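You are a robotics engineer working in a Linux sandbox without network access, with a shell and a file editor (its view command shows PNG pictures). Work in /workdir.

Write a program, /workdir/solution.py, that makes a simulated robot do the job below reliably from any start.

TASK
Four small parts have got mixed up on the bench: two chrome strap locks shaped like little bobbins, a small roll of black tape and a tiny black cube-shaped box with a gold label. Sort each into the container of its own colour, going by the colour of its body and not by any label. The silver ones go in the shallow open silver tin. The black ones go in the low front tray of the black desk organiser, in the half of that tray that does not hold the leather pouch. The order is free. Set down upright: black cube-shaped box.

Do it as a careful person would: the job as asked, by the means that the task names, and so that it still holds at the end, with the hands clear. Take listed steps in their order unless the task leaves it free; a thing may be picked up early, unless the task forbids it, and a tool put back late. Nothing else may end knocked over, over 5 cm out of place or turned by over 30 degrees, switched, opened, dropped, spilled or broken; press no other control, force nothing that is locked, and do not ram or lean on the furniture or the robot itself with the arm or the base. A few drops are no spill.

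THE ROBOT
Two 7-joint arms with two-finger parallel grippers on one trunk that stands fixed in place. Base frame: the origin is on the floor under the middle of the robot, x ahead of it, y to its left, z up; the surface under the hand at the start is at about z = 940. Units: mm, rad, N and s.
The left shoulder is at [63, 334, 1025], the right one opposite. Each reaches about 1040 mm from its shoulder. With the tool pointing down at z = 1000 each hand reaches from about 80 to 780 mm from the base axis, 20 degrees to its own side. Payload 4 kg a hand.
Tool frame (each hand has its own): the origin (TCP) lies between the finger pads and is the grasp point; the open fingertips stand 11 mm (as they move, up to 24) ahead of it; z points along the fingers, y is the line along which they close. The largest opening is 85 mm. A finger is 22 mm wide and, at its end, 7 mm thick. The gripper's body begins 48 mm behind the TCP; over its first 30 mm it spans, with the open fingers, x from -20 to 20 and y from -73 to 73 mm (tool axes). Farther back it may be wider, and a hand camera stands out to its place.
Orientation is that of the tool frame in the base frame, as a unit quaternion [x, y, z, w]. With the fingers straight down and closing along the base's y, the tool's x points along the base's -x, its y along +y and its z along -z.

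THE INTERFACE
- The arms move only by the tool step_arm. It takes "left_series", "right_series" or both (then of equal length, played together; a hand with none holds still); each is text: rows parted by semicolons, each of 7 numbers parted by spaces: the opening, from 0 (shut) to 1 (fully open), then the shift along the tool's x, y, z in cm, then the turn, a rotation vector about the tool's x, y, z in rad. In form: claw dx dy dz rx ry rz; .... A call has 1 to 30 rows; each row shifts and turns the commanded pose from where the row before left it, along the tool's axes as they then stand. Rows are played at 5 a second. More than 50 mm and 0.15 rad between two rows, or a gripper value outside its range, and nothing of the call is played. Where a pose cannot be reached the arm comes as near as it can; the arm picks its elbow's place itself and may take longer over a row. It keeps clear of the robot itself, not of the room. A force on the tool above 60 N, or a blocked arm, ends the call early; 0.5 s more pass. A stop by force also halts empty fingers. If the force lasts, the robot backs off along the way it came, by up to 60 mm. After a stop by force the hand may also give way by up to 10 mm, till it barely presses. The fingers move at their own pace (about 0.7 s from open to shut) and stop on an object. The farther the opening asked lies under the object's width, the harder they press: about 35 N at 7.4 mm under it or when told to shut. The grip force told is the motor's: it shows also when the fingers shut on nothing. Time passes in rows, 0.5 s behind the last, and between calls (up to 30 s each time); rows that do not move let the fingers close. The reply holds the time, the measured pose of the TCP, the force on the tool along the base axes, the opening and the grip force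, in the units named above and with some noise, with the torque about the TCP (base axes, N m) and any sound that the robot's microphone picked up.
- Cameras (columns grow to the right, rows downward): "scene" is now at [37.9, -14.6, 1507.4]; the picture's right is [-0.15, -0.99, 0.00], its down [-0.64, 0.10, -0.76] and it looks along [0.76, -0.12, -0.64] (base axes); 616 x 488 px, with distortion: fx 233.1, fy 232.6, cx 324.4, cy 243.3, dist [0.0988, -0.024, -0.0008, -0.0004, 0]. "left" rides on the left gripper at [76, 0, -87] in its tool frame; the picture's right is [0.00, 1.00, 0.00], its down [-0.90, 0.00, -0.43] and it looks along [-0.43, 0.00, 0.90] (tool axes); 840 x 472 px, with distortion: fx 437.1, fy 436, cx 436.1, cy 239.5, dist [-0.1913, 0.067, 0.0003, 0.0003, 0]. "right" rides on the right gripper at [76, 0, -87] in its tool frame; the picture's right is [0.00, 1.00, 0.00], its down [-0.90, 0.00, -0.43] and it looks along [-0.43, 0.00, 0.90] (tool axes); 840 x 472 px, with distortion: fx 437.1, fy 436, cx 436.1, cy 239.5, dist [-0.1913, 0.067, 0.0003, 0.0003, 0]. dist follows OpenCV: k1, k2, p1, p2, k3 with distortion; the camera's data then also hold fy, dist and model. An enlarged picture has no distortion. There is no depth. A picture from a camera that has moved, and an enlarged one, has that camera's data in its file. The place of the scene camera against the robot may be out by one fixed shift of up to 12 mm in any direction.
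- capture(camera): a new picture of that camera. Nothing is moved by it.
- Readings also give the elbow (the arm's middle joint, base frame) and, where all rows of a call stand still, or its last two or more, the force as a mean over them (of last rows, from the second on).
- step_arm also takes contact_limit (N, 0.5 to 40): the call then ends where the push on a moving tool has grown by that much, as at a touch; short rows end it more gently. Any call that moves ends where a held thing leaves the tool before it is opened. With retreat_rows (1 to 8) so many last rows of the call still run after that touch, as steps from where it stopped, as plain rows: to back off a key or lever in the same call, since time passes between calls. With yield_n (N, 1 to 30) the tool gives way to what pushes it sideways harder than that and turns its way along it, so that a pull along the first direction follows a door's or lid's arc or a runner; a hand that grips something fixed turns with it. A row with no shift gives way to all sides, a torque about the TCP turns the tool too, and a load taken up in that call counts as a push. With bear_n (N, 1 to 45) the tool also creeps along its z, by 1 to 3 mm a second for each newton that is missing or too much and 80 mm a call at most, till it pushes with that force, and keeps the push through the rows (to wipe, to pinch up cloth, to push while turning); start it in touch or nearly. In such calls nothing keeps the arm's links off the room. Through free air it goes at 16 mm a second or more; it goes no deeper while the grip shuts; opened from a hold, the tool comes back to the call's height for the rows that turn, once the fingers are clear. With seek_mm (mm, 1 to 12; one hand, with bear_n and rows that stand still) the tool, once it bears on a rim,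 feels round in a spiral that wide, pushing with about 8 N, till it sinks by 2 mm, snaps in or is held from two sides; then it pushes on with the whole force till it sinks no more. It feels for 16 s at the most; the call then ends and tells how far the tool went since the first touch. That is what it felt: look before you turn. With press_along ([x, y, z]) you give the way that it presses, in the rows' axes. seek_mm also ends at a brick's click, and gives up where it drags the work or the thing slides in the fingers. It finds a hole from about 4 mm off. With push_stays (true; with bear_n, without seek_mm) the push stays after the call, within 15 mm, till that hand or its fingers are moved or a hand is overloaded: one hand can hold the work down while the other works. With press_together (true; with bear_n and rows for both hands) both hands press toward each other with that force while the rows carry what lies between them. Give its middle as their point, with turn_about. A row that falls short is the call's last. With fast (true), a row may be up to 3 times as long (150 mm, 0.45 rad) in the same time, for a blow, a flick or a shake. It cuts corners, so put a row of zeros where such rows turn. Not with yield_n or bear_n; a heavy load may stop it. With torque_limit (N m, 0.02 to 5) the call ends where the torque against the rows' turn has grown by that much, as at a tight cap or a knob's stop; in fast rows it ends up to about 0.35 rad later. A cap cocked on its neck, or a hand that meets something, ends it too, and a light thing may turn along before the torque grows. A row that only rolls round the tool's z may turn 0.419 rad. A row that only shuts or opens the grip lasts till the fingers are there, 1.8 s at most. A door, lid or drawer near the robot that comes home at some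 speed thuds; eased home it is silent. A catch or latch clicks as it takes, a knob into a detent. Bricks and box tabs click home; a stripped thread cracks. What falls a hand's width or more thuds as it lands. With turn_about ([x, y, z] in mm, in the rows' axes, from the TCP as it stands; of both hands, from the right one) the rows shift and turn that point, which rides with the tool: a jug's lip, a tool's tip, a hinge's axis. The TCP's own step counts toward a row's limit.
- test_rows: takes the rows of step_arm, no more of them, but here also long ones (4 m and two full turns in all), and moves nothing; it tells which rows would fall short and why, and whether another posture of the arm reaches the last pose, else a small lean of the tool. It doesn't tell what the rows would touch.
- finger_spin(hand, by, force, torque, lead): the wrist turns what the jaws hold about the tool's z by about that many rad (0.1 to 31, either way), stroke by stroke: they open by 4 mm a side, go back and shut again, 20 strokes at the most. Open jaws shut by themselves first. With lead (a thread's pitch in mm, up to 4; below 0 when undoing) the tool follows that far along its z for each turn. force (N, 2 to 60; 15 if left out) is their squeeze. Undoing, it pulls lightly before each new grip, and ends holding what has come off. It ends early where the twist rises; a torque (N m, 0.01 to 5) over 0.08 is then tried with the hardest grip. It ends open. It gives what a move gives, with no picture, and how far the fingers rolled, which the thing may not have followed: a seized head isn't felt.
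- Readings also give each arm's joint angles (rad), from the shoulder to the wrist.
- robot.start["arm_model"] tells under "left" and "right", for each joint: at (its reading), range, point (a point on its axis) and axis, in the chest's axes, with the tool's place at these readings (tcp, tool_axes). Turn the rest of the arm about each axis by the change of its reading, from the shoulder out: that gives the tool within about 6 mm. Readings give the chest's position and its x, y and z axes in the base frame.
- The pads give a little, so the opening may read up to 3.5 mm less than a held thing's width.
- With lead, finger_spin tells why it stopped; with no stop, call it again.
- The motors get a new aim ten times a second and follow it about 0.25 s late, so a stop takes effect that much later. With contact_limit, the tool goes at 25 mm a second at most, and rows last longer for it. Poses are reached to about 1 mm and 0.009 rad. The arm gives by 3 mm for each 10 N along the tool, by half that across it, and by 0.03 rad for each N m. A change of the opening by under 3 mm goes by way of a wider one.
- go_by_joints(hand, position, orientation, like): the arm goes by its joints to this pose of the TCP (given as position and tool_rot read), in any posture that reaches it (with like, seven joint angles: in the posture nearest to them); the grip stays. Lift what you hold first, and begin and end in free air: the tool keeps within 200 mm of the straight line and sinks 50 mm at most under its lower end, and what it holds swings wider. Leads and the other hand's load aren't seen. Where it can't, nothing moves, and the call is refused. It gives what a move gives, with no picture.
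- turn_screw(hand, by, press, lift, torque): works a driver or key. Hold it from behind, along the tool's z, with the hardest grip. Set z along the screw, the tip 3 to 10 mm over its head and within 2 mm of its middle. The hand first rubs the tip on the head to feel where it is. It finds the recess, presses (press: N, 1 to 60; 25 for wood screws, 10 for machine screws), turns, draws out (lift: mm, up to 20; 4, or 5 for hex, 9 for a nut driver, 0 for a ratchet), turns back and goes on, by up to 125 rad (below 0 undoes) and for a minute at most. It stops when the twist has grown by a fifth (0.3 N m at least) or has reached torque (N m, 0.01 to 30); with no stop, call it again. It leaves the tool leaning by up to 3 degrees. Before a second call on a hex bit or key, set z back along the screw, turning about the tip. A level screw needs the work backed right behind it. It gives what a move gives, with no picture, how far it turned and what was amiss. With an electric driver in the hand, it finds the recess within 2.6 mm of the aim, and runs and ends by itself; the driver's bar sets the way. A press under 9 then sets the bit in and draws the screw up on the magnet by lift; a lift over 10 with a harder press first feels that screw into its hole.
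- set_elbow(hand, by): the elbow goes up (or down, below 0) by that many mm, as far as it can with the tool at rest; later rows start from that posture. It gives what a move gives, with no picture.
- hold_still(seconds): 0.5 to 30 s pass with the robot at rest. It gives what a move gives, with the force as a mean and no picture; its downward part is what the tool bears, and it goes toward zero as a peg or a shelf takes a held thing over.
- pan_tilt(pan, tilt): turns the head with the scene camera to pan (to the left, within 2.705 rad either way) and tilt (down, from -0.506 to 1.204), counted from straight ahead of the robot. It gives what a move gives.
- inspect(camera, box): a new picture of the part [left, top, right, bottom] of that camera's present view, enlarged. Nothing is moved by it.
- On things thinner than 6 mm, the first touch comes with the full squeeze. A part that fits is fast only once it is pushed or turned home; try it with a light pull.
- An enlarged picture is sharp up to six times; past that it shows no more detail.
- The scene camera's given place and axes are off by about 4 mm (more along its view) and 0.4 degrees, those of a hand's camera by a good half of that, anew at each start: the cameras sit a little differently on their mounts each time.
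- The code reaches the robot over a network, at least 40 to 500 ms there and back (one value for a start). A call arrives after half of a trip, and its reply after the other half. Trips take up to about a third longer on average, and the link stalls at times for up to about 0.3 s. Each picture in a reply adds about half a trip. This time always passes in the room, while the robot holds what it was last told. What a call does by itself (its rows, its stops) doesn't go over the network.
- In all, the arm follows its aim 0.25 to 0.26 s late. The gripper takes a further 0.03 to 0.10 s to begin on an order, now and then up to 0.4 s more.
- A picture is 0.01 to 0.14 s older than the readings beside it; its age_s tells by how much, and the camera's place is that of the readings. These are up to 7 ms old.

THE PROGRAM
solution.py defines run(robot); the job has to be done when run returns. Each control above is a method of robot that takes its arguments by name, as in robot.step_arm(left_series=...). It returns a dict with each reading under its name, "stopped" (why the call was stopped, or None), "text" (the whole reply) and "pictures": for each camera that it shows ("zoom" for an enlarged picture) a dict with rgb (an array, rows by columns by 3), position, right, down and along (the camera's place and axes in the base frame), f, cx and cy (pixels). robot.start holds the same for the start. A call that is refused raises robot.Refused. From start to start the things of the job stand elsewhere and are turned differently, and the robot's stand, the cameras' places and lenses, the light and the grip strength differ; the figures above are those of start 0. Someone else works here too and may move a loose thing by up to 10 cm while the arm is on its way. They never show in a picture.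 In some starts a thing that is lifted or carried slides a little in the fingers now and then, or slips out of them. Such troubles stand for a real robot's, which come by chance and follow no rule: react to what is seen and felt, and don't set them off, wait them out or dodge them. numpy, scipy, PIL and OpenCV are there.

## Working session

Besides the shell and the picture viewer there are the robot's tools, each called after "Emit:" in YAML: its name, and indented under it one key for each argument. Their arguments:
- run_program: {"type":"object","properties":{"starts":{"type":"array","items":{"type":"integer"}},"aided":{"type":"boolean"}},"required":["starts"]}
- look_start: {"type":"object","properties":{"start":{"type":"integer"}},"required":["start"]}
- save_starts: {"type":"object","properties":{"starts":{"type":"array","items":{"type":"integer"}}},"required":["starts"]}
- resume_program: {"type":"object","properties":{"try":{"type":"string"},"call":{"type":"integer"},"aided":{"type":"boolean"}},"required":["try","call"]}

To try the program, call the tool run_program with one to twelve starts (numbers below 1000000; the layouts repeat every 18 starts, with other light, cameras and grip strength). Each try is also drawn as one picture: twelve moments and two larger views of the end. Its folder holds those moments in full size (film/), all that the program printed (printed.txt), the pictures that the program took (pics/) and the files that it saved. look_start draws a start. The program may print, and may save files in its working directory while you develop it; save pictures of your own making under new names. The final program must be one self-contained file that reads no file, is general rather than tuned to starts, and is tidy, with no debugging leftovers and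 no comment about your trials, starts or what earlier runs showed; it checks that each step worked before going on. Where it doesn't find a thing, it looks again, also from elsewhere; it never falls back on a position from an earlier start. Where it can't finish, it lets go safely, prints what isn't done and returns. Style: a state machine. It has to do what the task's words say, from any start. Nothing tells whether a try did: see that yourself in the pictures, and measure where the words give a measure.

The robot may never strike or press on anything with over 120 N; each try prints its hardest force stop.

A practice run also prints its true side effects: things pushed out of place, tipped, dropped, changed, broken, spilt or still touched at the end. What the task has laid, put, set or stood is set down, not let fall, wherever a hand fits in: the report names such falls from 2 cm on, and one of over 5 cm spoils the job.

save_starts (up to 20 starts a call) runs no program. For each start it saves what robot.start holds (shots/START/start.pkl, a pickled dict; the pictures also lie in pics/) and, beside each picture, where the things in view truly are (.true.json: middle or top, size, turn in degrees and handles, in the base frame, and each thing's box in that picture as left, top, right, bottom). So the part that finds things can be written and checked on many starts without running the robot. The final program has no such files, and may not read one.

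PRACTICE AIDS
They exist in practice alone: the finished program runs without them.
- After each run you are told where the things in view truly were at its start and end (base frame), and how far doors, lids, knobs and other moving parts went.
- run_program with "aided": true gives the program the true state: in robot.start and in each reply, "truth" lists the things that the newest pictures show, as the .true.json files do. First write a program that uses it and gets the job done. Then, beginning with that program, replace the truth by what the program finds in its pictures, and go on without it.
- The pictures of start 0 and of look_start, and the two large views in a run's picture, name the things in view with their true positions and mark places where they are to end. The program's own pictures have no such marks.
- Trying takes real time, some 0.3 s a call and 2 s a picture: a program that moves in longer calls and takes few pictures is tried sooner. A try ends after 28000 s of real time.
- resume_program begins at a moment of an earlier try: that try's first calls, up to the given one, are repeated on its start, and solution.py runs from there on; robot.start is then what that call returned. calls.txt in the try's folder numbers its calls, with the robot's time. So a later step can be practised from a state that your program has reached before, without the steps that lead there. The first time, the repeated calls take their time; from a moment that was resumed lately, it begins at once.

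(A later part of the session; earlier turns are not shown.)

```bash
cd /workdir; md5sum solution.py; ls runs | tail -20; ls runs/036_start169; cat runs/036_start169/printed.txt; cut -c1-220 runs/036_start169/calls.txt | head -150
```

```text
f3e4bb9f1b33719f684e09608e8fde81  solution.py
030_start162
030_start163
030_start164
031_start159
032_start159
033_start159
034_start159
035_start159
036_start165
036_start166
036_start168
036_start169
036_start170
036_start172
036_start174
036_start175
036_start177
036_start178
036_start182
036_start195
calls.txt
film
film.png
pics
printed.txt
solution.py
The strap lock is not where it was seen.
Setback in SET_DOWN: the roll of tape finds no place to rest
Setback in GRASP: the left arm fell short
All four parts are in their containers.
1 2.4 s go_by_joints
2 2.7 s capture
3 6.8 s step_arm
4 7.1 s capture
5 9.9 s step_arm
6 26.5 s go_by_joints
7 26.8 s capture
8 28.8 s step_arm
9 29.1 s capture
10 31.1 s step_arm
11 31.4 s capture
12 33.0 s step_arm
13 33.3 s capture
14 50.9 s step_arm
15 51.2 s capture
16 53.0 s step_arm
17 53.3 s capture
18 57.7 s step_arm
19 58.0 s capture
20 61.3 s step_arm
21 61.6 s capture
22 64.3 s step_arm
23 64.7 s capture
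24 67.4 s step_arm
25 67.8 s capture
26 70.8 s step_arm
27 71.2 s capture
28 72.9 s step_arm
29 73.2 s capture
30 75.8 s step_arm
31 77.2 s step_arm
32 78.9 s step_arm
33 81.4 s step_arm
34 81.7 s capture
35 83.3 s step_arm
36 83.6 s capture
37 85.6 s step_arm
38 88.4 s step_arm
39 89.8 s step_arm
40 91.1 s step_arm
41 92.6 s step_arm
42 92.9 s capture
43 97.2 s step_arm
44 97.5 s capture
45 99.3 s step_arm
46 99.6 s capture
47 102.2 s step_arm
48 103.7 s step_arm
49 105.3 s step_arm
50 108.8 s step_arm
51 109.1 s capture
52 110.7 s step_arm
53 111.1 s capture
54 113.1 s step_arm
55 115.8 s step_arm
56 117.0 s step_arm
57 118.3 s step_arm
58 119.7 s step_arm
59 120.1 s capture
60 124.0 s step_arm
61 128.0 s go_by_joints
62 133.4 s step_arm
63 133.7 s capture
64 135.5 s step_arm
65 135.8 s capture
66 138.3 s step_arm
67 139.8 s step_arm
68 141.6 s step_arm
69 147.7 s step_arm
70 152.9 s step_arm
71 154.5 s step_arm
72 156.0 s step_arm
73 158.8 s step_arm
74 160.2 s step_arm
75 161.7 s step_arm
76 163.8 s step_arm
77 164.8 s step_arm
78 167.9 s step_arm
79 169.4 s step_arm
80 170.8 s step_arm
81 174.1 s step_arm
82 175.6 s step_arm
83 177.0 s step_arm
84 178.1 s step_arm
85 184.9 s step_arm
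86 188.8 s step_arm
87 190.5 s step_arm
88 191.8 s step_arm
89 193.0 s step_arm
90 194.7 s step_arm
91 196.1 s step_arm
92 200.8 s go_by_joints
93 205.1 s step_arm
94 205.4 s capture
95 207.4 s step_arm
96 207.8 s capture
97 210.5 s step_arm
98 210.9 s capture
99 213.8 s step_arm
100 214.1 s capture
101 216.7 s step_arm
102 217.0 s capture
103 218.8 s step_arm
104 219.2 s capture
105 221.4 s step_arm
106 222.4 s step_arm
107 224.1 s step_arm
108 225.3 s step_arm
109 231.1 s go_by_joints
110 235.4 s step_arm
111 235.8 s capture
112 237.6 s step_arm
113 237.9 s capture
114 240.8 s step_arm
115 241.2 s capture
116 244.1 s step_arm
117 244.4 s capture
118 248.2 s step_arm
119 248.5 s capture
120 250.3 s step_arm
121 250.6 s capture
122 253.2 s step_arm
123 254.7 s step_arm
124 256.4 s step_arm
125 262.4 s step_arm
126 267.7 s step_arm
127 270.3 s step_arm
128 271.6 s step_arm
129 273.2 s step_arm
130 274.8 s step_arm
131 275.1 s capture
132 280.0 s step_arm
133 280.3 s capture
134 282.1 s step_arm
135 282.4 s capture
136 285.0 s step_arm
137 286.5 s step_arm
138 288.3 s step_arm
139 294.1 s step_arm
140 300.1 s step_arm
141 303.2 s step_arm
142 304.4 s step_arm
143 306.2 s step_arm
144 307.7 s step_arm
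145 308.0 s capture
146 311.3 s step_arm
```

```bash
cd /workdir; cat src/a_head.py; cat src/e_job.py
```

```text
"""Sort the strap locks into the tin, and the tape and the box into the organiser's front tray.

Things are found by fitting their outlines to the hand cameras' pictures. A state machine
(class Job) takes one part at a time through approach, grasp, carry, set down and verify.
Lengths are in mm and angles in rad, in the robot's base frame.
"""
from collections import namedtuple
from enum import Enum, auto
from functools import partial
from itertools import islice, product

import cv2
import numpy as np
from scipy.spatial.transform import Rotation

BENCH = 940.0
UP = np.array([0.0, 0.0, 1.0])
rad = np.radians


# ---------------------------------------------------------------- geometry

def wrap(angle, period=2 * np.pi):
    return (angle + period / 2) % period - period / 2


def ramp(value, zero, one):
    """0 at `zero`, 1 at `one`, linear in between."""
    return np.clip((value - zero) / (one - zero), 0, 1)


def apart(a, b):
    """Distance between two points as seen from above."""
    return float(np.hypot(a[0] - b[0], a[1] - b[1]))


def turned(yaw):
    c, s = np.cos(yaw), np.sin(yaw)
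    return np.array([[c, -s, 0], [s, c, 0], [0, 0, 1]])


def block(xs, ys, zs):
    """All points with these coordinates."""
    return np.stack(np.meshgrid(xs, ys, zs, indexing='ij'), -1).reshape(-1, 3).astype(float)


def grid(half, step):
    """A level square of offsets round the origin."""
    line = np.arange(-half, half + step / 2, step)
    return block(line, line, [0])


def rings(radius, *heights):
    angles = np.arange(24) * np.pi / 12
    return np.vstack([np.c_[radius * np.cos(angles), radius * np.sin(angles), np.full(24, z)]
                      for z in heights])


def spaced(corners, count):
    """Evenly spaced points along a closed polygon."""
    corners = np.vstack([corners, corners[:1]])
    run = np.r_[0, np.cumsum(np.linalg.norm(np.diff(corners, axis=0), axis=1))]
    stops = np.arange(count) * run[-1] / count
    return np.column_stack([np.interp(stops, run, column) for column in corners.T])


def oblong(half_x, half_y, radius, height, count):
    """A level loop in the form of a rectangle with round corners."""
    corner = rings(radius, height)
    return spaced(corner + np.sign(corner.round(6)) * [half_x - radius, half_y - radius, 0], count)


def toppled(pieces, angle):
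    """A model after falling over toward its x axis."""
    middle = UP * np.vstack(pieces)[:, 2].max() / 2
    pieces = [Rotation.from_rotvec([0, angle, 0]).apply(piece - middle) for piece in pieces]
    return [piece - UP * np.vstack(pieces)[:, 2].min() for piece in pieces]


def tip_ahead(opening):
    """How far the fingertips stand ahead of the TCP; the fingers swing on parallel links."""
    return np.sqrt(57.15 ** 2 - (opening / 2 - 5.4) ** 2) - 32.4


class Pose(namedtuple('Pose', 'at yaw lean')):
    """A hand pose with the fingers closing along a level line.

    With yaw and lean 0 they point down and close along y; lean swings them toward the yaw.
    """

    @property
    def axes(self):
        c, s = np.cos(self.lean), np.sin(self.lean)
        return turned(self.yaw) @ np.array([[-c, 0, s], [0, 1, 0], [-s, 0, -c]])

    def moved(self, shift):
        return self._replace(at=self.at + shift)

    def raised(self, distance):
        return self.moved(UP * distance)

    def backed(self, distance):
        return self.moved(-self.axes[:, 2] * distance)


def through(poses, step):
    """The way from the first pose through the others, in small steps."""
    path = []
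    for start, end in zip(poses, poses[1:]):
        count = np.ceil(max(1, np.linalg.norm(end.at - start.at) / step,
                            np.hypot(end.yaw - start.yaw, end.lean - start.lean) / 0.13))
        path += [Pose(*(a + (b - a) * k for a, b in zip(start, end))) for k in np.arange(1, count + 1) / count]
    return path


def pose_at(x, y, z, yaw_degrees, lean_degrees):
    return Pose(np.array([x, y, z], float), rad(yaw_degrees), rad(lean_degrees))


# ---------------------------------------------------------------- the job

class State(Enum):
    CHOOSE = auto()
    FIND_TRAY = auto()
    SURVEY = auto()
    APPROACH = auto()
    GRASP = auto()
    CARRY = auto()
    CHECK_TIN = auto()
    SET_DOWN = auto()
    VERIFY = auto()
    SEARCH = auto()
    RECOVER = auto()
    FINISH = auto()


class Job:
    """The state machine. Each state is the method of that name, and returns the next state."""

    MOST_TRIES, MOST_SETBACKS = 8, 20
    LEFT_REST = pose_at(480, 330, 1220, 15, 15)
    RIGHT_READY, RIGHT_REST = pose_at(420, -300, 1150, -15, 0), pose_at(250, -680, 1170, -85, 0)
    TRAY_AREA = np.array([750, 300, BENCH]), 260
    TRAY_LOOKOUTS = (LEFT_REST, pose_at(480, 230, 1200, 10, 25), pose_at(500, 420, 1200, 30, 25))
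    BENCH_AREA = np.array([520, -180, BENCH]), 400
    BENCH_LOOKOUTS = ((pose_at(270, -230, 1170, 0, -8), pose_at(420, -200, 1200, 0, 0),
                       pose_at(560, -150, 1180, 0, 5), pose_at(640, -170, 1150, 0, 17)),
                      (pose_at(530, -40, 1170, -30, 12), pose_at(400, -60, 1160, -70, 0),
                       pose_at(260, -80, 1160, -70, 0), pose_at(330, -360, 1160, -45, 0),
                       pose_at(520, -340, 1180, -15, 8)))

    def __init__(self, robot):
        self.robot = robot
        self.left = Arm(robot, 'left', self.LEFT_REST, self.LEFT_REST)
        self.right = Arm(robot, 'right', self.RIGHT_READY, self.RIGHT_REST)
        self.arm = self.left
        self.scene = Scene(self.left, self.right)
        self.tray_lookouts, self.bench_lookouts = list(self.TRAY_LOOKOUTS), list(self.BENCH_LOOKOUTS)
        self.survey_views = []
        self.part = self.transfer = None
        self.loaded = False
        self.looks = []

    def run(self):
        state, setbacks = State.CHOOSE, 0
        while state is not State.FINISH:
            try:
                state = getattr(self, state.name.lower())()
            except (Setback, self.robot.Refused) as setback:
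                print(f'Setback in {state.name}: {setback}')
                setbacks += 1
                state = State.RECOVER if setbacks < self.MOST_SETBACKS else State.FINISH
        self.finish()

    # States

    def choose(self):
        """Look for what is still unknown; then plan a transfer for the next part."""
        scene = self.scene
        self.part, self.transfer, self.looks = None, None, []
        if not scene.tray and self.tray_lookouts:
            return State.FIND_TRAY
        if not scene.complete and self.bench_lookouts:
            return State.SURVEY
        for part in scene.parts:
            container = scene.tin if part.goal == TIN else scene.tray
            if container and part.find and not part.done and part.tries < self.MOST_TRIES:
                part.tries += 1
                self.part, self.transfer = part, scene.plan(part)
                if self.transfer:
                    return State.APPROACH
        return State.FINISH

    def find_tray(self):
        """Find the organiser from afar, then measure it and see which half holds the pouch."""
        self.arm = self.left
        self.left.swing(self.tray_lookouts.pop(0))
        finds = search(self.look(), FRONT_TRAY, *self.TRAY_AREA)
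        if finds and finds[0].good:
            self.left.move(Pose(finds[0].place([-36, -30, 160]), finds[0].yaw, rad(15)))
            view = self.look()
            tray = refine(view, finds[0])
            above = [tray.place(block(np.arange(15, 56, 2), side * np.arange(60, 140, 2), [65])) for side in (-1, 1)]
            right, left = (np.percentile(view.read(view.tone, view.project(points)[None]), 97) for points in above)
            if tray.good and abs(left - right) > 0.6:
                self.scene.tray, self.scene.free_side = tray, np.sign(right - left)
        self.left.park()
        return State.CHOOSE

    def survey(self):
        """Photograph the bench from a row of places, and find the tin and the parts."""
        first, *rest = self.bench_lookouts.pop(0)
        self.engage(self.right).swing(first)
        self.survey_views.append(self.look())
        for pose in rest:
            self.right.move(pose)
            self.survey_views.append(self.look())
        self.scene.take_stock(self.survey_views, *self.BENCH_AREA)
        return State.CHOOSE

    def approach(self):
        """Come down to the part in steps, and set the aim right by a look at each."""
        arm, part = self.engage(self.transfer.arm), self.part
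        arm.travel(self.transfer.grasp.backed(HOVER), part.find.shape.grip.opening)
        for step in range(4):
            find = follow(self.look(), part.find)
            if find.score < 0.75 * find.shape.least:
                if not self.scene.failed_on(part.find):
                    print(f'The {part.kind} is not where it was seen.')
                    self.scene.failed_transfers.append(self.transfer)
                    self.transfer = None
                    self.plan_search(part.find.at)
                    return State.SEARCH
                find = part.find    # a search from several sides has just found it here again
            shift = apart(find.at, part.find.at)
            part.find, self.transfer = find, self.transfer.aimed_at(find)
            if step and shift < 5:
                return State.GRASP
            arm.move(self.transfer.grasp.backed(NEAR), step=20)
        raise Setback(f'the place of the {part.kind} stays unsure')

    def grasp(self):
        """Close the fingers on the part, check its width and lift it."""
        arm, transfer = self.arm, self.transfer
        least, usual, most = transfer.source.shape.grip.widths
        if arm.move(transfer.grasp.backed(NEAR), transfer.grasp, step=5, touch=6):
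            if np.linalg.norm(arm.pose.at - transfer.grasp.at) > 8:
                raise Setback('the fingers met something')
            arm.move(arm.pose.backed(3))
        else:
            arm.settle(transfer.grasp)
        arm.grip(least - 7)
        if not (arm.holds and least <= arm.width <= most):
            arm.grip(transfer.source.shape.grip.opening)
            raise Setback(f'the fingers missed the {self.part.kind}')
        self.transfer, self.loaded, arm.trail = transfer.gripped_at(arm.pose.at), True, []
        if transfer.goal == TIN and arm.width > usual + 2:
            self.transfer = self.scene.replan(self.part, self.transfer)
        arm.move(transfer.lifted, step=15)
        self.check_hold()
        return State.CARRY

    def carry(self):
        route = self.scene.route(self.transfer, self.arm.pose, self.scene.room(self.part))
        if not route:
            raise Setback('there is no way within reach')
        self.arm.move(*route, step=30)
        self.check_hold()
        return State.CHECK_TIN if self.transfer.goal == TIN else State.SET_DOWN

    def check_tin(self):
        """See on the way down that the tin is still there, and follow it if it has been moved."""
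        for pose in (self.transfer.gate, None):
            if refine(self.look(), self.scene.tin).score < 0.4 and self.relocate_tin():
                self.transfer = self.scene.replan(self.part, self.transfer)
                return State.CARRY
            if pose:
                self.arm.move(pose, step=15)
        return State.SET_DOWN

    def set_down(self):
        """Lower the part till it rests, a little to the side if it meets a rim, and let go."""
        arm, transfer = self.arm, self.transfer
        for nudge in ((0, 0, 0), (4, 0, 0), (-4, 0, 0), (0, 6, 0), (0, -6, 0)):
            shift = turned(transfer.release.yaw) @ nudge
            gate = transfer.gate.moved(shift)
            if self.lower(gate, transfer.release.moved(shift)):
                self.part.find = transfer.target
                self.let_go(gate)
                return State.VERIFY
            arm.move(gate._replace(at=np.r_[arm.pose.at[:2], gate.at[2]]), step=15)
        self.scene.blocked_spots.append(transfer.target)
        raise Setback(f'the {self.part.kind} finds no place to rest')

    def verify(self):
        """See that the part is in its container. On the bench, the next approach looks at it."""
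        arm, part, transfer = self.arm, self.part, self.transfer
        if transfer.goal is None:
            return State.CHOOSE
        arm.opening = arm.FULL_OPENING
        arm.move(arm.drawn_back(transfer.gate, transfer.gate.at[2] + 45), step=20)
        if self.delivered(self.look()):
            return State.CHOOSE
        print(f'The {part.kind} does not show in the {part.goal}.')
        self.transfer = None
        self.plan_search(part.find.at)
        return State.SEARCH

    def search(self):
        """Take the next of the looks for a lost part."""
        if not self.looks:
            self.part.tries = self.MOST_TRIES
            return State.CHOOSE
        return State.CHOOSE if self.looks.pop(0)() else State.SEARCH

    def recover(self):
        """Put back what the hand holds, get the hand clear, and look for the part that it was after."""
        arm, transfer = self.arm, self.transfer
        arm.grip(arm.opening)
        if transfer:
            way = [pose.at for pose in reversed(arm.trail)] if self.loaded else []
            if self.loaded and not arm.holds:
                self.plan_search(*way, self.part.find.at)
            else:
                self.scene.failed_transfers.append(transfer)
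                self.plan_search(self.part.find.at, *way)
            self.put_back()
            self.transfer = None
        arm.rise()
        arm.grip(arm.FULL_OPENING)
        arm.swing(arm.ready)
        return State.SEARCH if self.looks else State.CHOOSE

    def finish(self):
        """Let go safely, take the hands clear and tell what is not done."""
        for step in (self.put_back, self.arm.park):
            try:
                step()
            except (Setback, self.robot.Refused) as setback:
                print(f'Setback in {State.FINISH.name}: {setback}')
        for part in self.scene.parts:
            if not part.done:
                print(f'Not done: the {part.kind} was not seen in the {part.goal}.')
        if all(part.done for part in self.scene.parts):
            print('All four parts are in their containers.')

    # Steps that the states share

    def engage(self, arm):
        """Work with this arm, with the other one out of its way."""
        self.arm = self.right if arm is self.left else self.left
        self.arm.park()
        self.arm = arm
        return arm

    def look(self):
        view = self.arm.look()
        self.scene.map.add(view)
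        return view

    def views_of(self, point):
        """Views of a point of the bench from one side after another."""
        arm = next((arm for arm in (self.arm, self.right, self.left) if arm.vantages(point)), self.arm)
        for pose in arm.vantages(point):
            self.engage(arm).travel(pose)
            yield self.look()

    def plan_search(self, *places):
        """Line up the looks for a lost part: round these places and in its container, then all over."""
        leads = []
        for back, place in product((0, -90), places):
            lead = np.array([place[0] + back, place[1], BENCH])
            if all(apart(lead, other) > 80 for other in leads):
                leads.append(lead)
        self.looks = [partial(self.look_round, lead) for lead in leads]
        over_container = apart(places[0], self.scene.container_middle(self.part)) < 60
        self.looks.insert(0 if over_container else len(leads), self.look_in_container)
        self.looks += [partial(self.look_from, pose) for row in self.BENCH_LOOKOUTS for pose in row]

    def look_round(self, point):
        return any(self.recognise(view, point, 140) for view in islice(self.views_of(point), 1))

    def look_in_container(self):
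        return any(map(self.delivered, self.views_of(self.scene.container_middle(self.part))))

    def look_from(self, pose):
        self.engage(self.right).travel(pose)
        return self.recognise(self.look(), *self.BENCH_AREA)

    def recognise(self, view, centre, half):
        """Whether a view shows the lost part; close looks from several sides settle it and its stance."""
        part, shapes = self.part, ON_BENCH[self.part.kind]
        finds = [find for shape in shapes for find in search(view, shape, centre, half)]
        for candidate in self.scene.likely(part, finds)[:2]:
            views = list(self.views_of(candidate.at))
            fits = [confirmed(views, fit_near(each, shape, candidate.at), 3) for each in views for shape in shapes]
            for find in self.scene.likely(part, fits)[:1]:
                part.find = find
                return True
        return False

    def delivered(self, view):
        if self.part.goal == TIN:
            tin = fit_near(view, OPEN_TIN, self.scene.tin.at)
            if not tin.good:
                tin = next((find for find in search(view, OPEN_TIN, self.scene.tin.at, 140) if find.good), None)
            if not tin:
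                return False
            self.scene.move_tin(tin)
        return self.scene.tick_off(self.part, view)

    def relocate_tin(self):
        """Find the tin from higher up, and tell whether it has been moved."""
        arm, old = self.arm, self.scene.tin
        above = arm.drawn_back(arm.pose)
        for offset in ((0, 0, 0), (-90, 0, 0), (-40, -70, 0), (-40, 70, 0)):
            if arm.reaches(above.moved(offset), swivel=True):
                arm.move(above.moved(offset), step=30)
                self.check_hold()
                for tin in search(self.look(), OPEN_TIN, old.at, 140)[:1]:
                    if tin.good:
                        self.scene.move_tin(tin)
                        return apart(tin.at, old.at) > 6 or abs(wrap(tin.yaw - old.yaw, np.pi)) > 0.15
        raise Setback('the tin is not to be seen')

    def check_hold(self):
        if not self.arm.holds:
            raise Setback(f'the {self.part.kind} has slipped out')

    def lower(self, gate, rest):
        """Lower the held part from `gate`, and tell whether it came to rest where it should."""
        touched = (self.arm.move(gate, rest.raised(14), step=5, touch=4)
                   or self.arm.move(rest.raised(-12), step=2, touch=3))
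        self.check_hold()
        return touched and self.arm.pose.at[2] < rest.at[2] + 13

    def let_go(self, above):
        self.arm.grip(self.arm.width + self.transfer.source.shape.grip.play)
        if self.arm.holds:
            raise Setback('the fingers have not let go')
        self.loaded = False
        self.arm.move(above, step=15)

    def put_back(self):
        """Take a held part back the way it came and set it down; failing that, set it down on the spot."""
        arm = self.arm
        if self.loaded and arm.holds:
            grasp = self.transfer.grasp
            way = [pose for pose in reversed(arm.trail) if pose.at[2] > grasp.at[2] + NEAR]
            try:
                arm.move(*way, grasp.backed(NEAR), step=30)
                self.lower(grasp.backed(NEAR), grasp)
            except Setback:
                if arm.holds:
                    arm.move(arm.pose.raised(grasp.at[2] - 10 - arm.pose.at[2]), step=3, touch=3)
            self.let_go(arm.pose.backed(NEAR))
        self.loaded = False


def run(robot):
    Job(robot).run()
```

```bash
cd /workdir; cat src/c_arm.py; cat src/d_plan.py
```

```text
# ---------------------------------------------------------------- moving

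class Setback(Exception):
    """A step did not go as planned."""


class Arm:
    """One arm, moved through lists of poses."""

    FULL_OPENING = 85.0
    TRAVEL_HEIGHT = BENCH + 185

    def __init__(self, robot, side, ready, parked):
        self.robot, self.side, self.ready, self.parked = robot, side, ready, parked
        self.sign = 1 if side == 'left' else -1
        model = robot.start['arm_model'][side]
        shoulder, elbow, wrist = np.array(model['point'])[[1, 3, 5]]
        self.shoulder = shoulder + robot.start['chest position']
        self.upper, self.fore, self.hand = np.linalg.norm(
            [elbow - shoulder, wrist - elbow, model['tcp'] - wrist], axis=1)
        self.opening = self.FULL_OPENING
        self.trail = []
        self._read(robot.start, 0.0)
        self._aim_here()

    def _read(self, reply, yaw_near):
        self.axes = Rotation.from_quat(reply[f'{self.side}_tool_rot']).as_matrix()
        yaw = yaw_near + wrap(np.arctan2(-self.axes[0, 1], self.axes[1, 1]) - yaw_near)
        lean = np.arctan2(-self.axes[2, 0], -self.axes[2, 2])
        self.pose = Pose(np.array(reply[f'{self.side}_position'], float), yaw, lean)
        self.width = reply[f'{self.side}_gripper_width']
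        self.holds = self.width > 5 and reply[f'{self.side}_gripper_force'] > 5

    def _aim_here(self):
        """Rows count from the commanded pose, which is kept here as a place and axes."""
        self.aim = self.pose.at, self.axes

    def _joints(self, pose):
        """The joint angles that reach a pose with the elbow up, and the wrist's place from the shoulder."""
        _, closing, fingers = pose.axes.T
        wrist = pose.at - self.hand * fingers - self.shoulder
        span, azimuth = np.linalg.norm(wrist), np.arctan2(wrist[1], wrist[0])
        rise = np.arccos(np.clip((self.upper ** 2 + span ** 2 - self.fore ** 2) / (2 * self.upper * span), -1, 1))
        pitch = np.arccos(wrist[2] / span) - rise
        upper = turned(azimuth) @ [np.sin(pitch), 0, np.cos(pitch)]
        fore = wrist - self.upper * upper
        fore /= np.linalg.norm(fore)
        hinge = np.cross(fore, fingers)
        twist = np.arctan2(np.cross(closing, hinge) @ fingers, closing @ hinge)
        twist = self.sign * (pose.yaw - azimuth + wrap(twist - pose.yaw + azimuth))
        elbow, bend = np.arccos(np.clip([upper @ fore, fore @ fingers], -1, 1))
        return np.array([-self.sign * azimuth, pitch, 0, elbow, 0, bend, np.pi - twist]), wrist

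    def reaches(self, *poses, swivel=False):
        """Whether the poses are within easy reach; with `swivel` the elbow may help the wrist to roll."""
        for pose in poses:
            joints, wrist = self._joints(pose)
            clear_of_body = np.hypot(*wrist[:2]) > 110 and np.hypot(*(wrist + self.shoulder)[:2]) > 150
            if not (clear_of_body and 275 < np.linalg.norm(wrist) < 727 and joints[5] < 2
                    and rad(-150) < joints[6] < rad(188 if swivel else 170)):
                return False
        return True

    def drawn_back(self, pose, height=TRAVEL_HEIGHT):
        """The pose drawn back along the fingers, then straight up, toward a height, as far as the arm reaches."""
        for further in (Pose.backed, Pose.raised):
            while pose.at[2] < height and self.reaches(further(pose, 10), swivel=True):
                pose = further(pose, 10)
        return pose

    def vantages(self, point):
        """Poses from which the camera sees a point of the bench, each from another side."""
        azimuth = np.arctan2(*(point - self.shoulder)[1::-1])
        fans = [[Pose(point, azimuth + self.sign * rad(turn), rad(lean)).backed(170 / np.cos(rad(lean)))
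                 for lean in (0, 10, 20, 30)] for turn in (15, 55, 95)]
        return [reached[0] for fan in fans for reached in [list(filter(self.reaches, fan))] if reached]

    def move(self, *poses, step=45, touch=None):
        """Go through the poses. With `touch` (N), stop at a touch and tell whether there was one."""
        path = through([self.pose._replace(at=self.aim[0]), *poses], step)
        limit = {'contact_limit': touch} if touch else {}
        for first in range(0, len(path), 30):
            part = path[first:first + 30]
            reply = self.robot.step_arm(**self._series(part), **limit)
            here = np.array(reply[f'{self.side}_position'])
            misses = np.linalg.norm([pose.at for pose in part] - here, axis=1)
            arrived = not reply['stopped'] and misses[-1] < 10
            last = len(part) - 1 if arrived else misses.argmin()
            self._read(reply, part[last].yaw)
            self.trail += [] if touch else part[:last + 1]
            if not arrived or abs(self.pose.yaw - part[-1].yaw) > 0.1:
                self._aim_here()
                if touch and 'as was asked' in (reply['stopped'] or ''):
                    return True
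                raise Setback(reply['stopped'] or f'the {self.side} arm fell short')
            self._aim_between(part[-1])
        return False

    def settle(self, pose):
        """Take up the last millimetres by which a slow move has missed its pose."""
        if np.linalg.norm(self.pose.at - pose.at) > 1.5:
            self.aim = self.pose.at, self.aim[1]
            self.move(pose)

    def _aim_between(self, goal):
        """Trust the commanded pose more than the noisy reading, without drifting off it."""
        error = Rotation.from_matrix(goal.axes.T @ self.axes).as_rotvec()
        self.aim = goal.at + 0.2 * (self.pose.at - goal.at), goal.axes @ Rotation.from_rotvec(0.2 * error).as_matrix()

    def _series(self, poses):
        (at, axes), rows = self.aim, []
        for pose in poses:
            turn = Rotation.from_matrix(axes.T @ pose.axes).as_rotvec()
            rows.append([self.opening / self.FULL_OPENING, *(axes.T @ (pose.at - at) / 10), *turn])
            at, axes = pose.at, pose.axes
        return {f'{self.side}_series': '; '.join(' '.join(f'{value:.5f}' for value in row) for row in rows)}

    def travel(self, pose, opening=FULL_OPENING):
        """Take the empty hand up, over and down to a pose."""
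        if self.is_parked and self.parked is not self.ready:
            self.swing(self.ready)
        up, over = self.drawn_back(self.pose), self.drawn_back(pose)
        self.opening = opening
        if self.reaches(*through([up, over], 45), swivel=True):
            self.move(up, over, pose)
        else:
            self.move(up)
            self.swing(over)
            self.move(pose)

    def rise(self):
        """Draw the hand back from the bench; if that falls short, lift it straight up."""
        try:
            self.move(self.drawn_back(self.pose), step=30)
        except Setback:
            self.move(self.pose.raised(max(0, BENCH + 140 - self.pose.at[2])), step=30)

    def swing(self, pose):
        """Go to a pose high over the bench by the joints, which also sets the posture right."""
        like = np.clip(self._joints(pose)[0], -3.04, 3.04)
        try:
            reply = self.robot.go_by_joints(hand=self.side, position=pose.at.tolist(), like=like.tolist(),
                                            orientation=Rotation.from_matrix(pose.axes).as_quat().tolist())
        except self.robot.Refused:
            self.move(pose)
            return
        self._read(reply, pose.yaw)
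        self._aim_here()
        if reply['stopped']:
            raise Setback(reply['stopped'])

    @property
    def is_parked(self):
        return np.linalg.norm(self.pose.at - self.parked.at) < 20

    def park(self):
        if not self.is_parked:
            self.travel(self.ready)
        if not self.is_parked:
            self.swing(self.parked)

    def grip(self, opening):
        """Set the fingers, wait for them and read the hand."""
        self.opening = float(np.clip(opening, 0, self.FULL_OPENING))
        row = f'{self.opening / self.FULL_OPENING:.4f} 0 0 0 0 0 0'
        self._read(self.robot.step_arm(**{f'{self.side}_series': row}), self.pose.yaw)

    def look(self):
        picture = self.robot.capture(camera=self.side)['pictures'][self.side]
        return View(picture, self.pose, self.width, self.holds)


# ---------------------------------------------------------------- planning

HOVER, NEAR = 75, 30                        # the hand looks at a part from so far back
CARRY_HEIGHT = 58                           # of a part's foot above the bench
FLOOR = {TIN: 4, TRAY: 8, None: 0}          # of a goal above the bench; None is the bench itself
GATE = {TIN: 25, TRAY: 56, None: 20}        # the last stretch, which goes straight down
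TIN_WALLS = np.array([41.5, 29])
TRAY_SPOTS = {TAPE: (35, 47), BOX: (36.5, 103)}   # behind the tray's front, and from its middle
TRAY_LANE = (-26, -183)                     # where the bare strip along the tray's front begins
LANE_LEAN = rad(20)                         # at most, so that the hand's camera passes high over the guitar
QUARTER_TURNS = ((-45, 45), (-55, 35), (45, -45), (35, -55))


def holding(find, yaw, lean):
    """The pose of a hand that holds a part."""
    grip = find.shape.grip
    tips = find.at + turned(yaw) @ [grip.ahead, 0, grip.tip + 11 * abs(np.sin(lean))]
    return Pose(tips, yaw, lean).backed(tip_ahead(grip.widths[1]))


def fitting_yaws(find):
    every = find.shape.grip.every
    count = rad(300) // every
    return wrap(find.yaw, every) + every * np.arange(-count, count + 1)


def hand_points(pose, opening):
    """Points on the fingertips, and points on the rest of the hand, the camera and its line of sight."""
    gap = opening / 2
    tips = block((-11, 11), (-gap - 6, -gap, gap, gap + 6), [tip_ahead(opening)])
    rest = np.vstack([block([0], (-gap - 30, gap + 30), [-22]), block((-20, 20), (-70, 70), [-60]),
                      block([85], (-45, 0, 45), [-75]), [[15, 0, -5], [28, 0, -25]]])
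    return [pose.at + points @ pose.axes.T for points in (tips, rest)]


def clutter(points, room):
    """How near points come to other things; the lower ones count more."""
    return (ramp(points[:, 2], BENCH + 110, BENCH + 30) ** 3 * ramp(room.gap(points), 10, 0)).sum()


class Part:
    """One of the things to sort, and where it was last seen."""

    def __init__(self, kind, goal):
        self.kind, self.goal = kind, goal
        self.find = None
        self.done = False
        self.tries = 0


class Transfer(namedtuple('Transfer', 'arm goal source grasp target release')):
    """An arm takes a part from `source` to `target`, which is in the goal or on the bench."""

    def aimed_at(self, find):
        turn = wrap(find.yaw - self.source.yaw, find.shape.grip.every)
        return self._replace(source=find, grasp=holding(find, self.grasp.yaw + turn, self.grasp.lean))

    def gripped_at(self, at):
        """The release moves ahead by as much as the hand has stood ahead of its aim at the grasp."""
        ahead = (at - self.grasp.at) @ turned(self.grasp.yaw) * [1, 0, 0]
        return self._replace(release=self.release.moved(turned(self.release.yaw) @ ahead))

    @property
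    def lifted(self):
        return self.grasp.backed(CARRY_HEIGHT / np.cos(self.grasp.lean))

    @property
    def gate(self):
        return self.release.raised(GATE[self.goal])


class Scene:
    """What is known of the bench, and the plans that follow from it."""

    def __init__(self, left, right):
        self.arms = {TIN: (right, left), TRAY: (left, right)}
        self.parts = [Part(LOCKS, TIN), Part(LOCKS, TIN), Part(TAPE, TRAY), Part(BOX, TRAY)]
        self.map = BenchMap()
        self.tin = self.tray = self.free_side = None
        self.failed_transfers, self.blocked_spots = [], []

    @property
    def complete(self):
        return bool(self.tin) and all(part.find for part in self.parts)

    def others(self, part):
        return [other.find for other in self.parts if other.find and other is not part]

    def room(self, part):
        tin = [self.tin] if self.tin and not self.in_tin(part.find.at, -10) else []
        return Room(self.map, tin + self.others(part), part.find)

    def failed_on(self, find):
        """The transfers that have failed on a part in this place and stance."""
        return [failed for failed in self.failed_transfers
                if apart(failed.source.at, find.at) < 30 and failed.source.shape.lying == find.shape.lying]

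    def in_tin(self, point, margin):
        return bool(self.tin) and (abs(self.tin.local(point)[:2]) < TIN_WALLS + margin).all()

    def in_organiser(self, point):
        return bool(self.tray) and (abs(self.tray.local(point)[:2] - [100, 0]) < [100, 160]).all()

    def is_loose(self, find, part):
        """Whether a find is outside the part's container, and is none of the other parts."""
        return (not self.in_organiser(find.at) and not (part.goal == TIN and self.in_tin(find.at, 5))
                and all(apart(find.at, other.at) > other.shape.radius + 6 for other in self.others(part)))

    def take_stock(self, views, centre, half):
        """Find the tin and the parts that have not been seen yet."""
        def candidates(shape):
            finds = distinct(find for view in views for find in search(view, shape, centre, half))
            return [find for find in distinct(confirmed(views, find, 2) for find in finds[:10]) if find.good]

        self.tin = self.tin or next(iter(candidates(OPEN_TIN)), None)
        missing = [part for part in self.parts if not part.find]
        finds = {kind: candidates(ON_BENCH[kind][0]) for kind in {part.kind for part in missing}}
        for part in reversed(missing):
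            part.find = next((find for find in finds[part.kind] if self.is_loose(find, part)), None)

    def likely(self, part, finds):
        """The finds that may be a lost part; it takes more at a place that was not seen bare before."""
        room, front = self.room(part), self.map.front
        doubts = (0.11 * max(ramp(room.gap(find.at), 18, 10), find.at[0] < front) for find in finds)
        return distinct(find for find, doubt in zip(finds, doubts)
                        if self.is_loose(find, part) and find.score - doubt >= find.shape.least)

    def move_tin(self, tin):
        """Take the tin, and what lies in it, to be at a new place."""
        tin = tin._replace(yaw=self.tin.yaw + wrap(tin.yaw - self.tin.yaw, np.pi))
        for part in self.parts:
            if part.find and self.in_tin(part.find.at, 0):
                part.find = part.find._replace(at=tin.place(self.tin.local(part.find.at)))
        self.tin = tin

    def container_middle(self, part):
        return self.tin.at if part.goal == TIN else self.tray.place([33, 80 * self.free_side, 0])

    def tick_off(self, part, view):
        """Mark a part as done if a view shows it in its container, beside those that came before."""
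        shapes = IN_CONTAINER[part.kind]
        if part.goal == TIN:
            places = self.tin.place(block((-24, -8, 8, 24), (-10, 10), [FLOOR[TIN]]))
            finds = [fit_near(view, shape, place, 8) for shape in shapes for place in places]
            finds = [find for find in finds if self.in_tin(find.at, -7)]
        else:
            places = self.tray.place(block([33], self.free_side * np.array([40, 66, 92, 118]), [FLOOR[TRAY]]))
            finds = [fit_near(view, shape, place) for shape in shapes for place in places]
        finds = distinct([find for find in finds if find.good], 16)
        expected = [other for other in self.parts if other.kind == part.kind and (other.done or other is part)]
        if len(finds) >= len(expected):
            for other, find in zip(expected, finds):
                other.find, other.done = find, True
        return part.done

    def plan(self, part):
        """The next transfer for a part: into its container, or else to a better place on the bench."""
        room = self.room(part)
        direct = self._onward(part, part.find, room)
        if direct:
            return direct
        find = part.find
        leans = [(lean, lean) for lean in find.shape.grip.leans]
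        relays = self._transfers(part, find, None, self._free_spots(find, find.shape, room), leans, room)
        return next((relay for relay in islice(relays, 30) if self._onward(part, relay.target, room)), None)

    def replan(self, part, transfer):
        """A transfer that is under way, with a new release in the tin; the held lock may tilt a little."""
        room, arm, spots = self.room(part), transfer.arm, self._spots(part, transfer.source)
        options = [(cost + 5 * abs(pose.lean - transfer.grasp.lean) + 0.1 * abs(pose.yaw - arm.pose.yaw), pose, target)
                   for lean in LOCK_GRIP.leans if abs(lean - np.degrees(transfer.grasp.lean)) < 25
                   for cost, pose, target in self._releases(arm, TIN, spots, lean, arm.width, room)]
        if not options:
            raise Setback('the tin is out of reach')
        _, release, target = min(options, key=lambda option: option[0])
        return transfer._replace(release=release, target=target)

    def _onward(self, part, find, room):
        """The best transfer that stands a lying box up, or that takes any other part to its container."""
        if find.shape is LYING_BOX:
            options = self._transfers(part, find, None, self._free_spots(find, STANDING_BOX, room), QUARTER_TURNS, room)
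        else:
            leans = [(lean, lean) for lean in find.shape.grip.leans]
            options = self._transfers(part, find, part.goal, self._spots(part, find), leans, room)
        return next(options, None)

    def _spots(self, part, find):
        if part.goal == TIN:
            x = 13 if find.shape.lying else 17
            return [find._replace(at=self.tin.place([side * x, 0, FLOOR[TIN]])) for side in (-1, 1)]
        x, y = TRAY_SPOTS[part.kind]
        return [find._replace(at=self.tray.place([x, y * self.free_side, FLOOR[TRAY]]))]

    @staticmethod
    def _free_spots(find, shape, room):
        """Roomy places in the middle of the bench, which both arms reach."""
        places = block(np.arange(300, 600, 15), np.arange(-320, -30, 15), [BENCH])
        spots = [Find(min(free, 90) - 0.1 * apart(place, find.at), shape, place, 0.0)
                 for place, free in zip(places, room.gap(places)) if free > 40]
        return distinct(spots, 70)[:4]

    def _grasps(self, arm, find, lean, room):
        for yaw in fitting_yaws(find):
            pose = holding(find, yaw, rad(lean))
            points = np.vstack(hand_points(pose, find.shape.grip.opening))
            if room.admits(points) and arm.reaches(pose, pose.backed(HOVER)):
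                failures = sum(failed.arm is arm and abs(yaw - failed.grasp.yaw) < 0.5
                               for failed in self.failed_on(find))
                lengthwise = find.shape.lying * abs(np.sin(yaw - find.yaw))
                yield clutter(points, room) + 0.08 * abs(yaw) + lengthwise + failures, pose

    def _releases(self, arm, goal, spots, lean, width, room):
        yaws = [self.tray.yaw] if goal == TRAY else rad(np.arange(-270, 271, 15))
        for spot, yaw in product(spots, yaws):
            pose = holding(spot, yaw, rad(lean))
            gate = pose.raised(GATE[goal])
            tips, rest = hand_points(pose, spot.shape.grip.widths[-1])
            if goal == TRAY and arm.reaches(pose, gate, swivel=True):
                yield 0, pose, spot
            elif room.admits(rest) and arm.reaches(pose, gate, gate.backed(60)):
                pinch = self._pinch(spot, yaw, width) if goal == TIN else 0
                if np.isfinite(pinch):
                    yield pinch + 0.3 * clutter(np.vstack([tips, rest]), room), pose, spot

    def _pinch(self, spot, yaw, width):
        """How tight it gets between the tin's walls and the other lock; endless if the fingers would jam."""
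        half = (width + spot.shape.grip.play) / 2 + 12
        points = spot._replace(yaw=yaw).place(block((-11, 0, 11), (-half, 0, half), [0]))
        inside = abs(self.tin.local(points)[:, :2])
        if inside[:, 1].max() > TIN_WALLS[1] - 2:
            return np.inf
        taken = [part.find for part in self.parts if part.find and self.in_tin(part.find.at, 0)] + self.blocked_spots
        gaps = [apart(point, find.at) - find.shape.radius for find in taken for point in points]
        return 3 * ramp(min(gaps + [(TIN_WALLS - inside).min()]), 7, -23)

    def _transfers(self, part, find, goal, spots, leans, room):
        """The transfers that are within reach, best first."""
        options = []
        for (arm_rank, arm), (lean, last_lean) in product(enumerate(self.arms[part.goal]), leans):
            if goal == TRAY and arm_rank:
                continue
            releases = list(self._releases(arm, goal, spots, last_lean, find.shape.grip.widths[1], room))
            for cost, grasp in self._grasps(arm, find, lean, room) if releases else ():
                if lean != last_lean and grasp.axes[:, 2] @ turned(find.yaw)[:, 0] > 0:
                    continue
                for more, release, spot in releases:
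                    turn = release.yaw - grasp.yaw
                    options.append((cost + more + 0.1 * abs(turn) + (last_lean / 40) ** 2 + 2 * arm_rank,
                                    Transfer(arm, goal, find, grasp, spot._replace(yaw=find.yaw + turn), release)))
        options.sort(key=lambda option: option[0])
        return (transfer for _, transfer in options[:60] if self.route(transfer, transfer.lifted, room))

    def route(self, transfer, start, room):
        """The way of a held part to above its target, as much as may be over bare bench; or None."""
        gate = transfer.gate
        if transfer.goal == TRAY:
            x, first = TRAY_LANE
            steep = gate._replace(lean=min(gate.lean, LANE_LEAN))
            ending = [steep.moved(self.tray.place([x, y, FLOOR[TRAY]]) - transfer.target.at)
                      for y in (first, self.tray.local(transfer.target.at)[1])]
        else:
            rise = CARRY_HEIGHT - FLOOR[transfer.goal] - GATE[transfer.goal]
            ending = [gate.backed(rise / np.cos(gate.lean))]
        middle = Pose(*((a + b) / 2 for a, b in zip(start, ending[0])))

        def cost(via):
            legs = (np.linspace(via.at, end.at, 12) for end in (start, ending[0]))
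            return sum(apart(leg[0], leg[-1]) * (1 + 2 * ramp(room.gap(leg), 35, 0).mean()) for leg in legs)

        for via in sorted((middle.moved(offset) for offset in grid(120, 40)), key=cost)[:12]:
            if transfer.arm.reaches(*through([start, via, *ending], 60), swivel=True):
                return [via, *ending]
        return None
```

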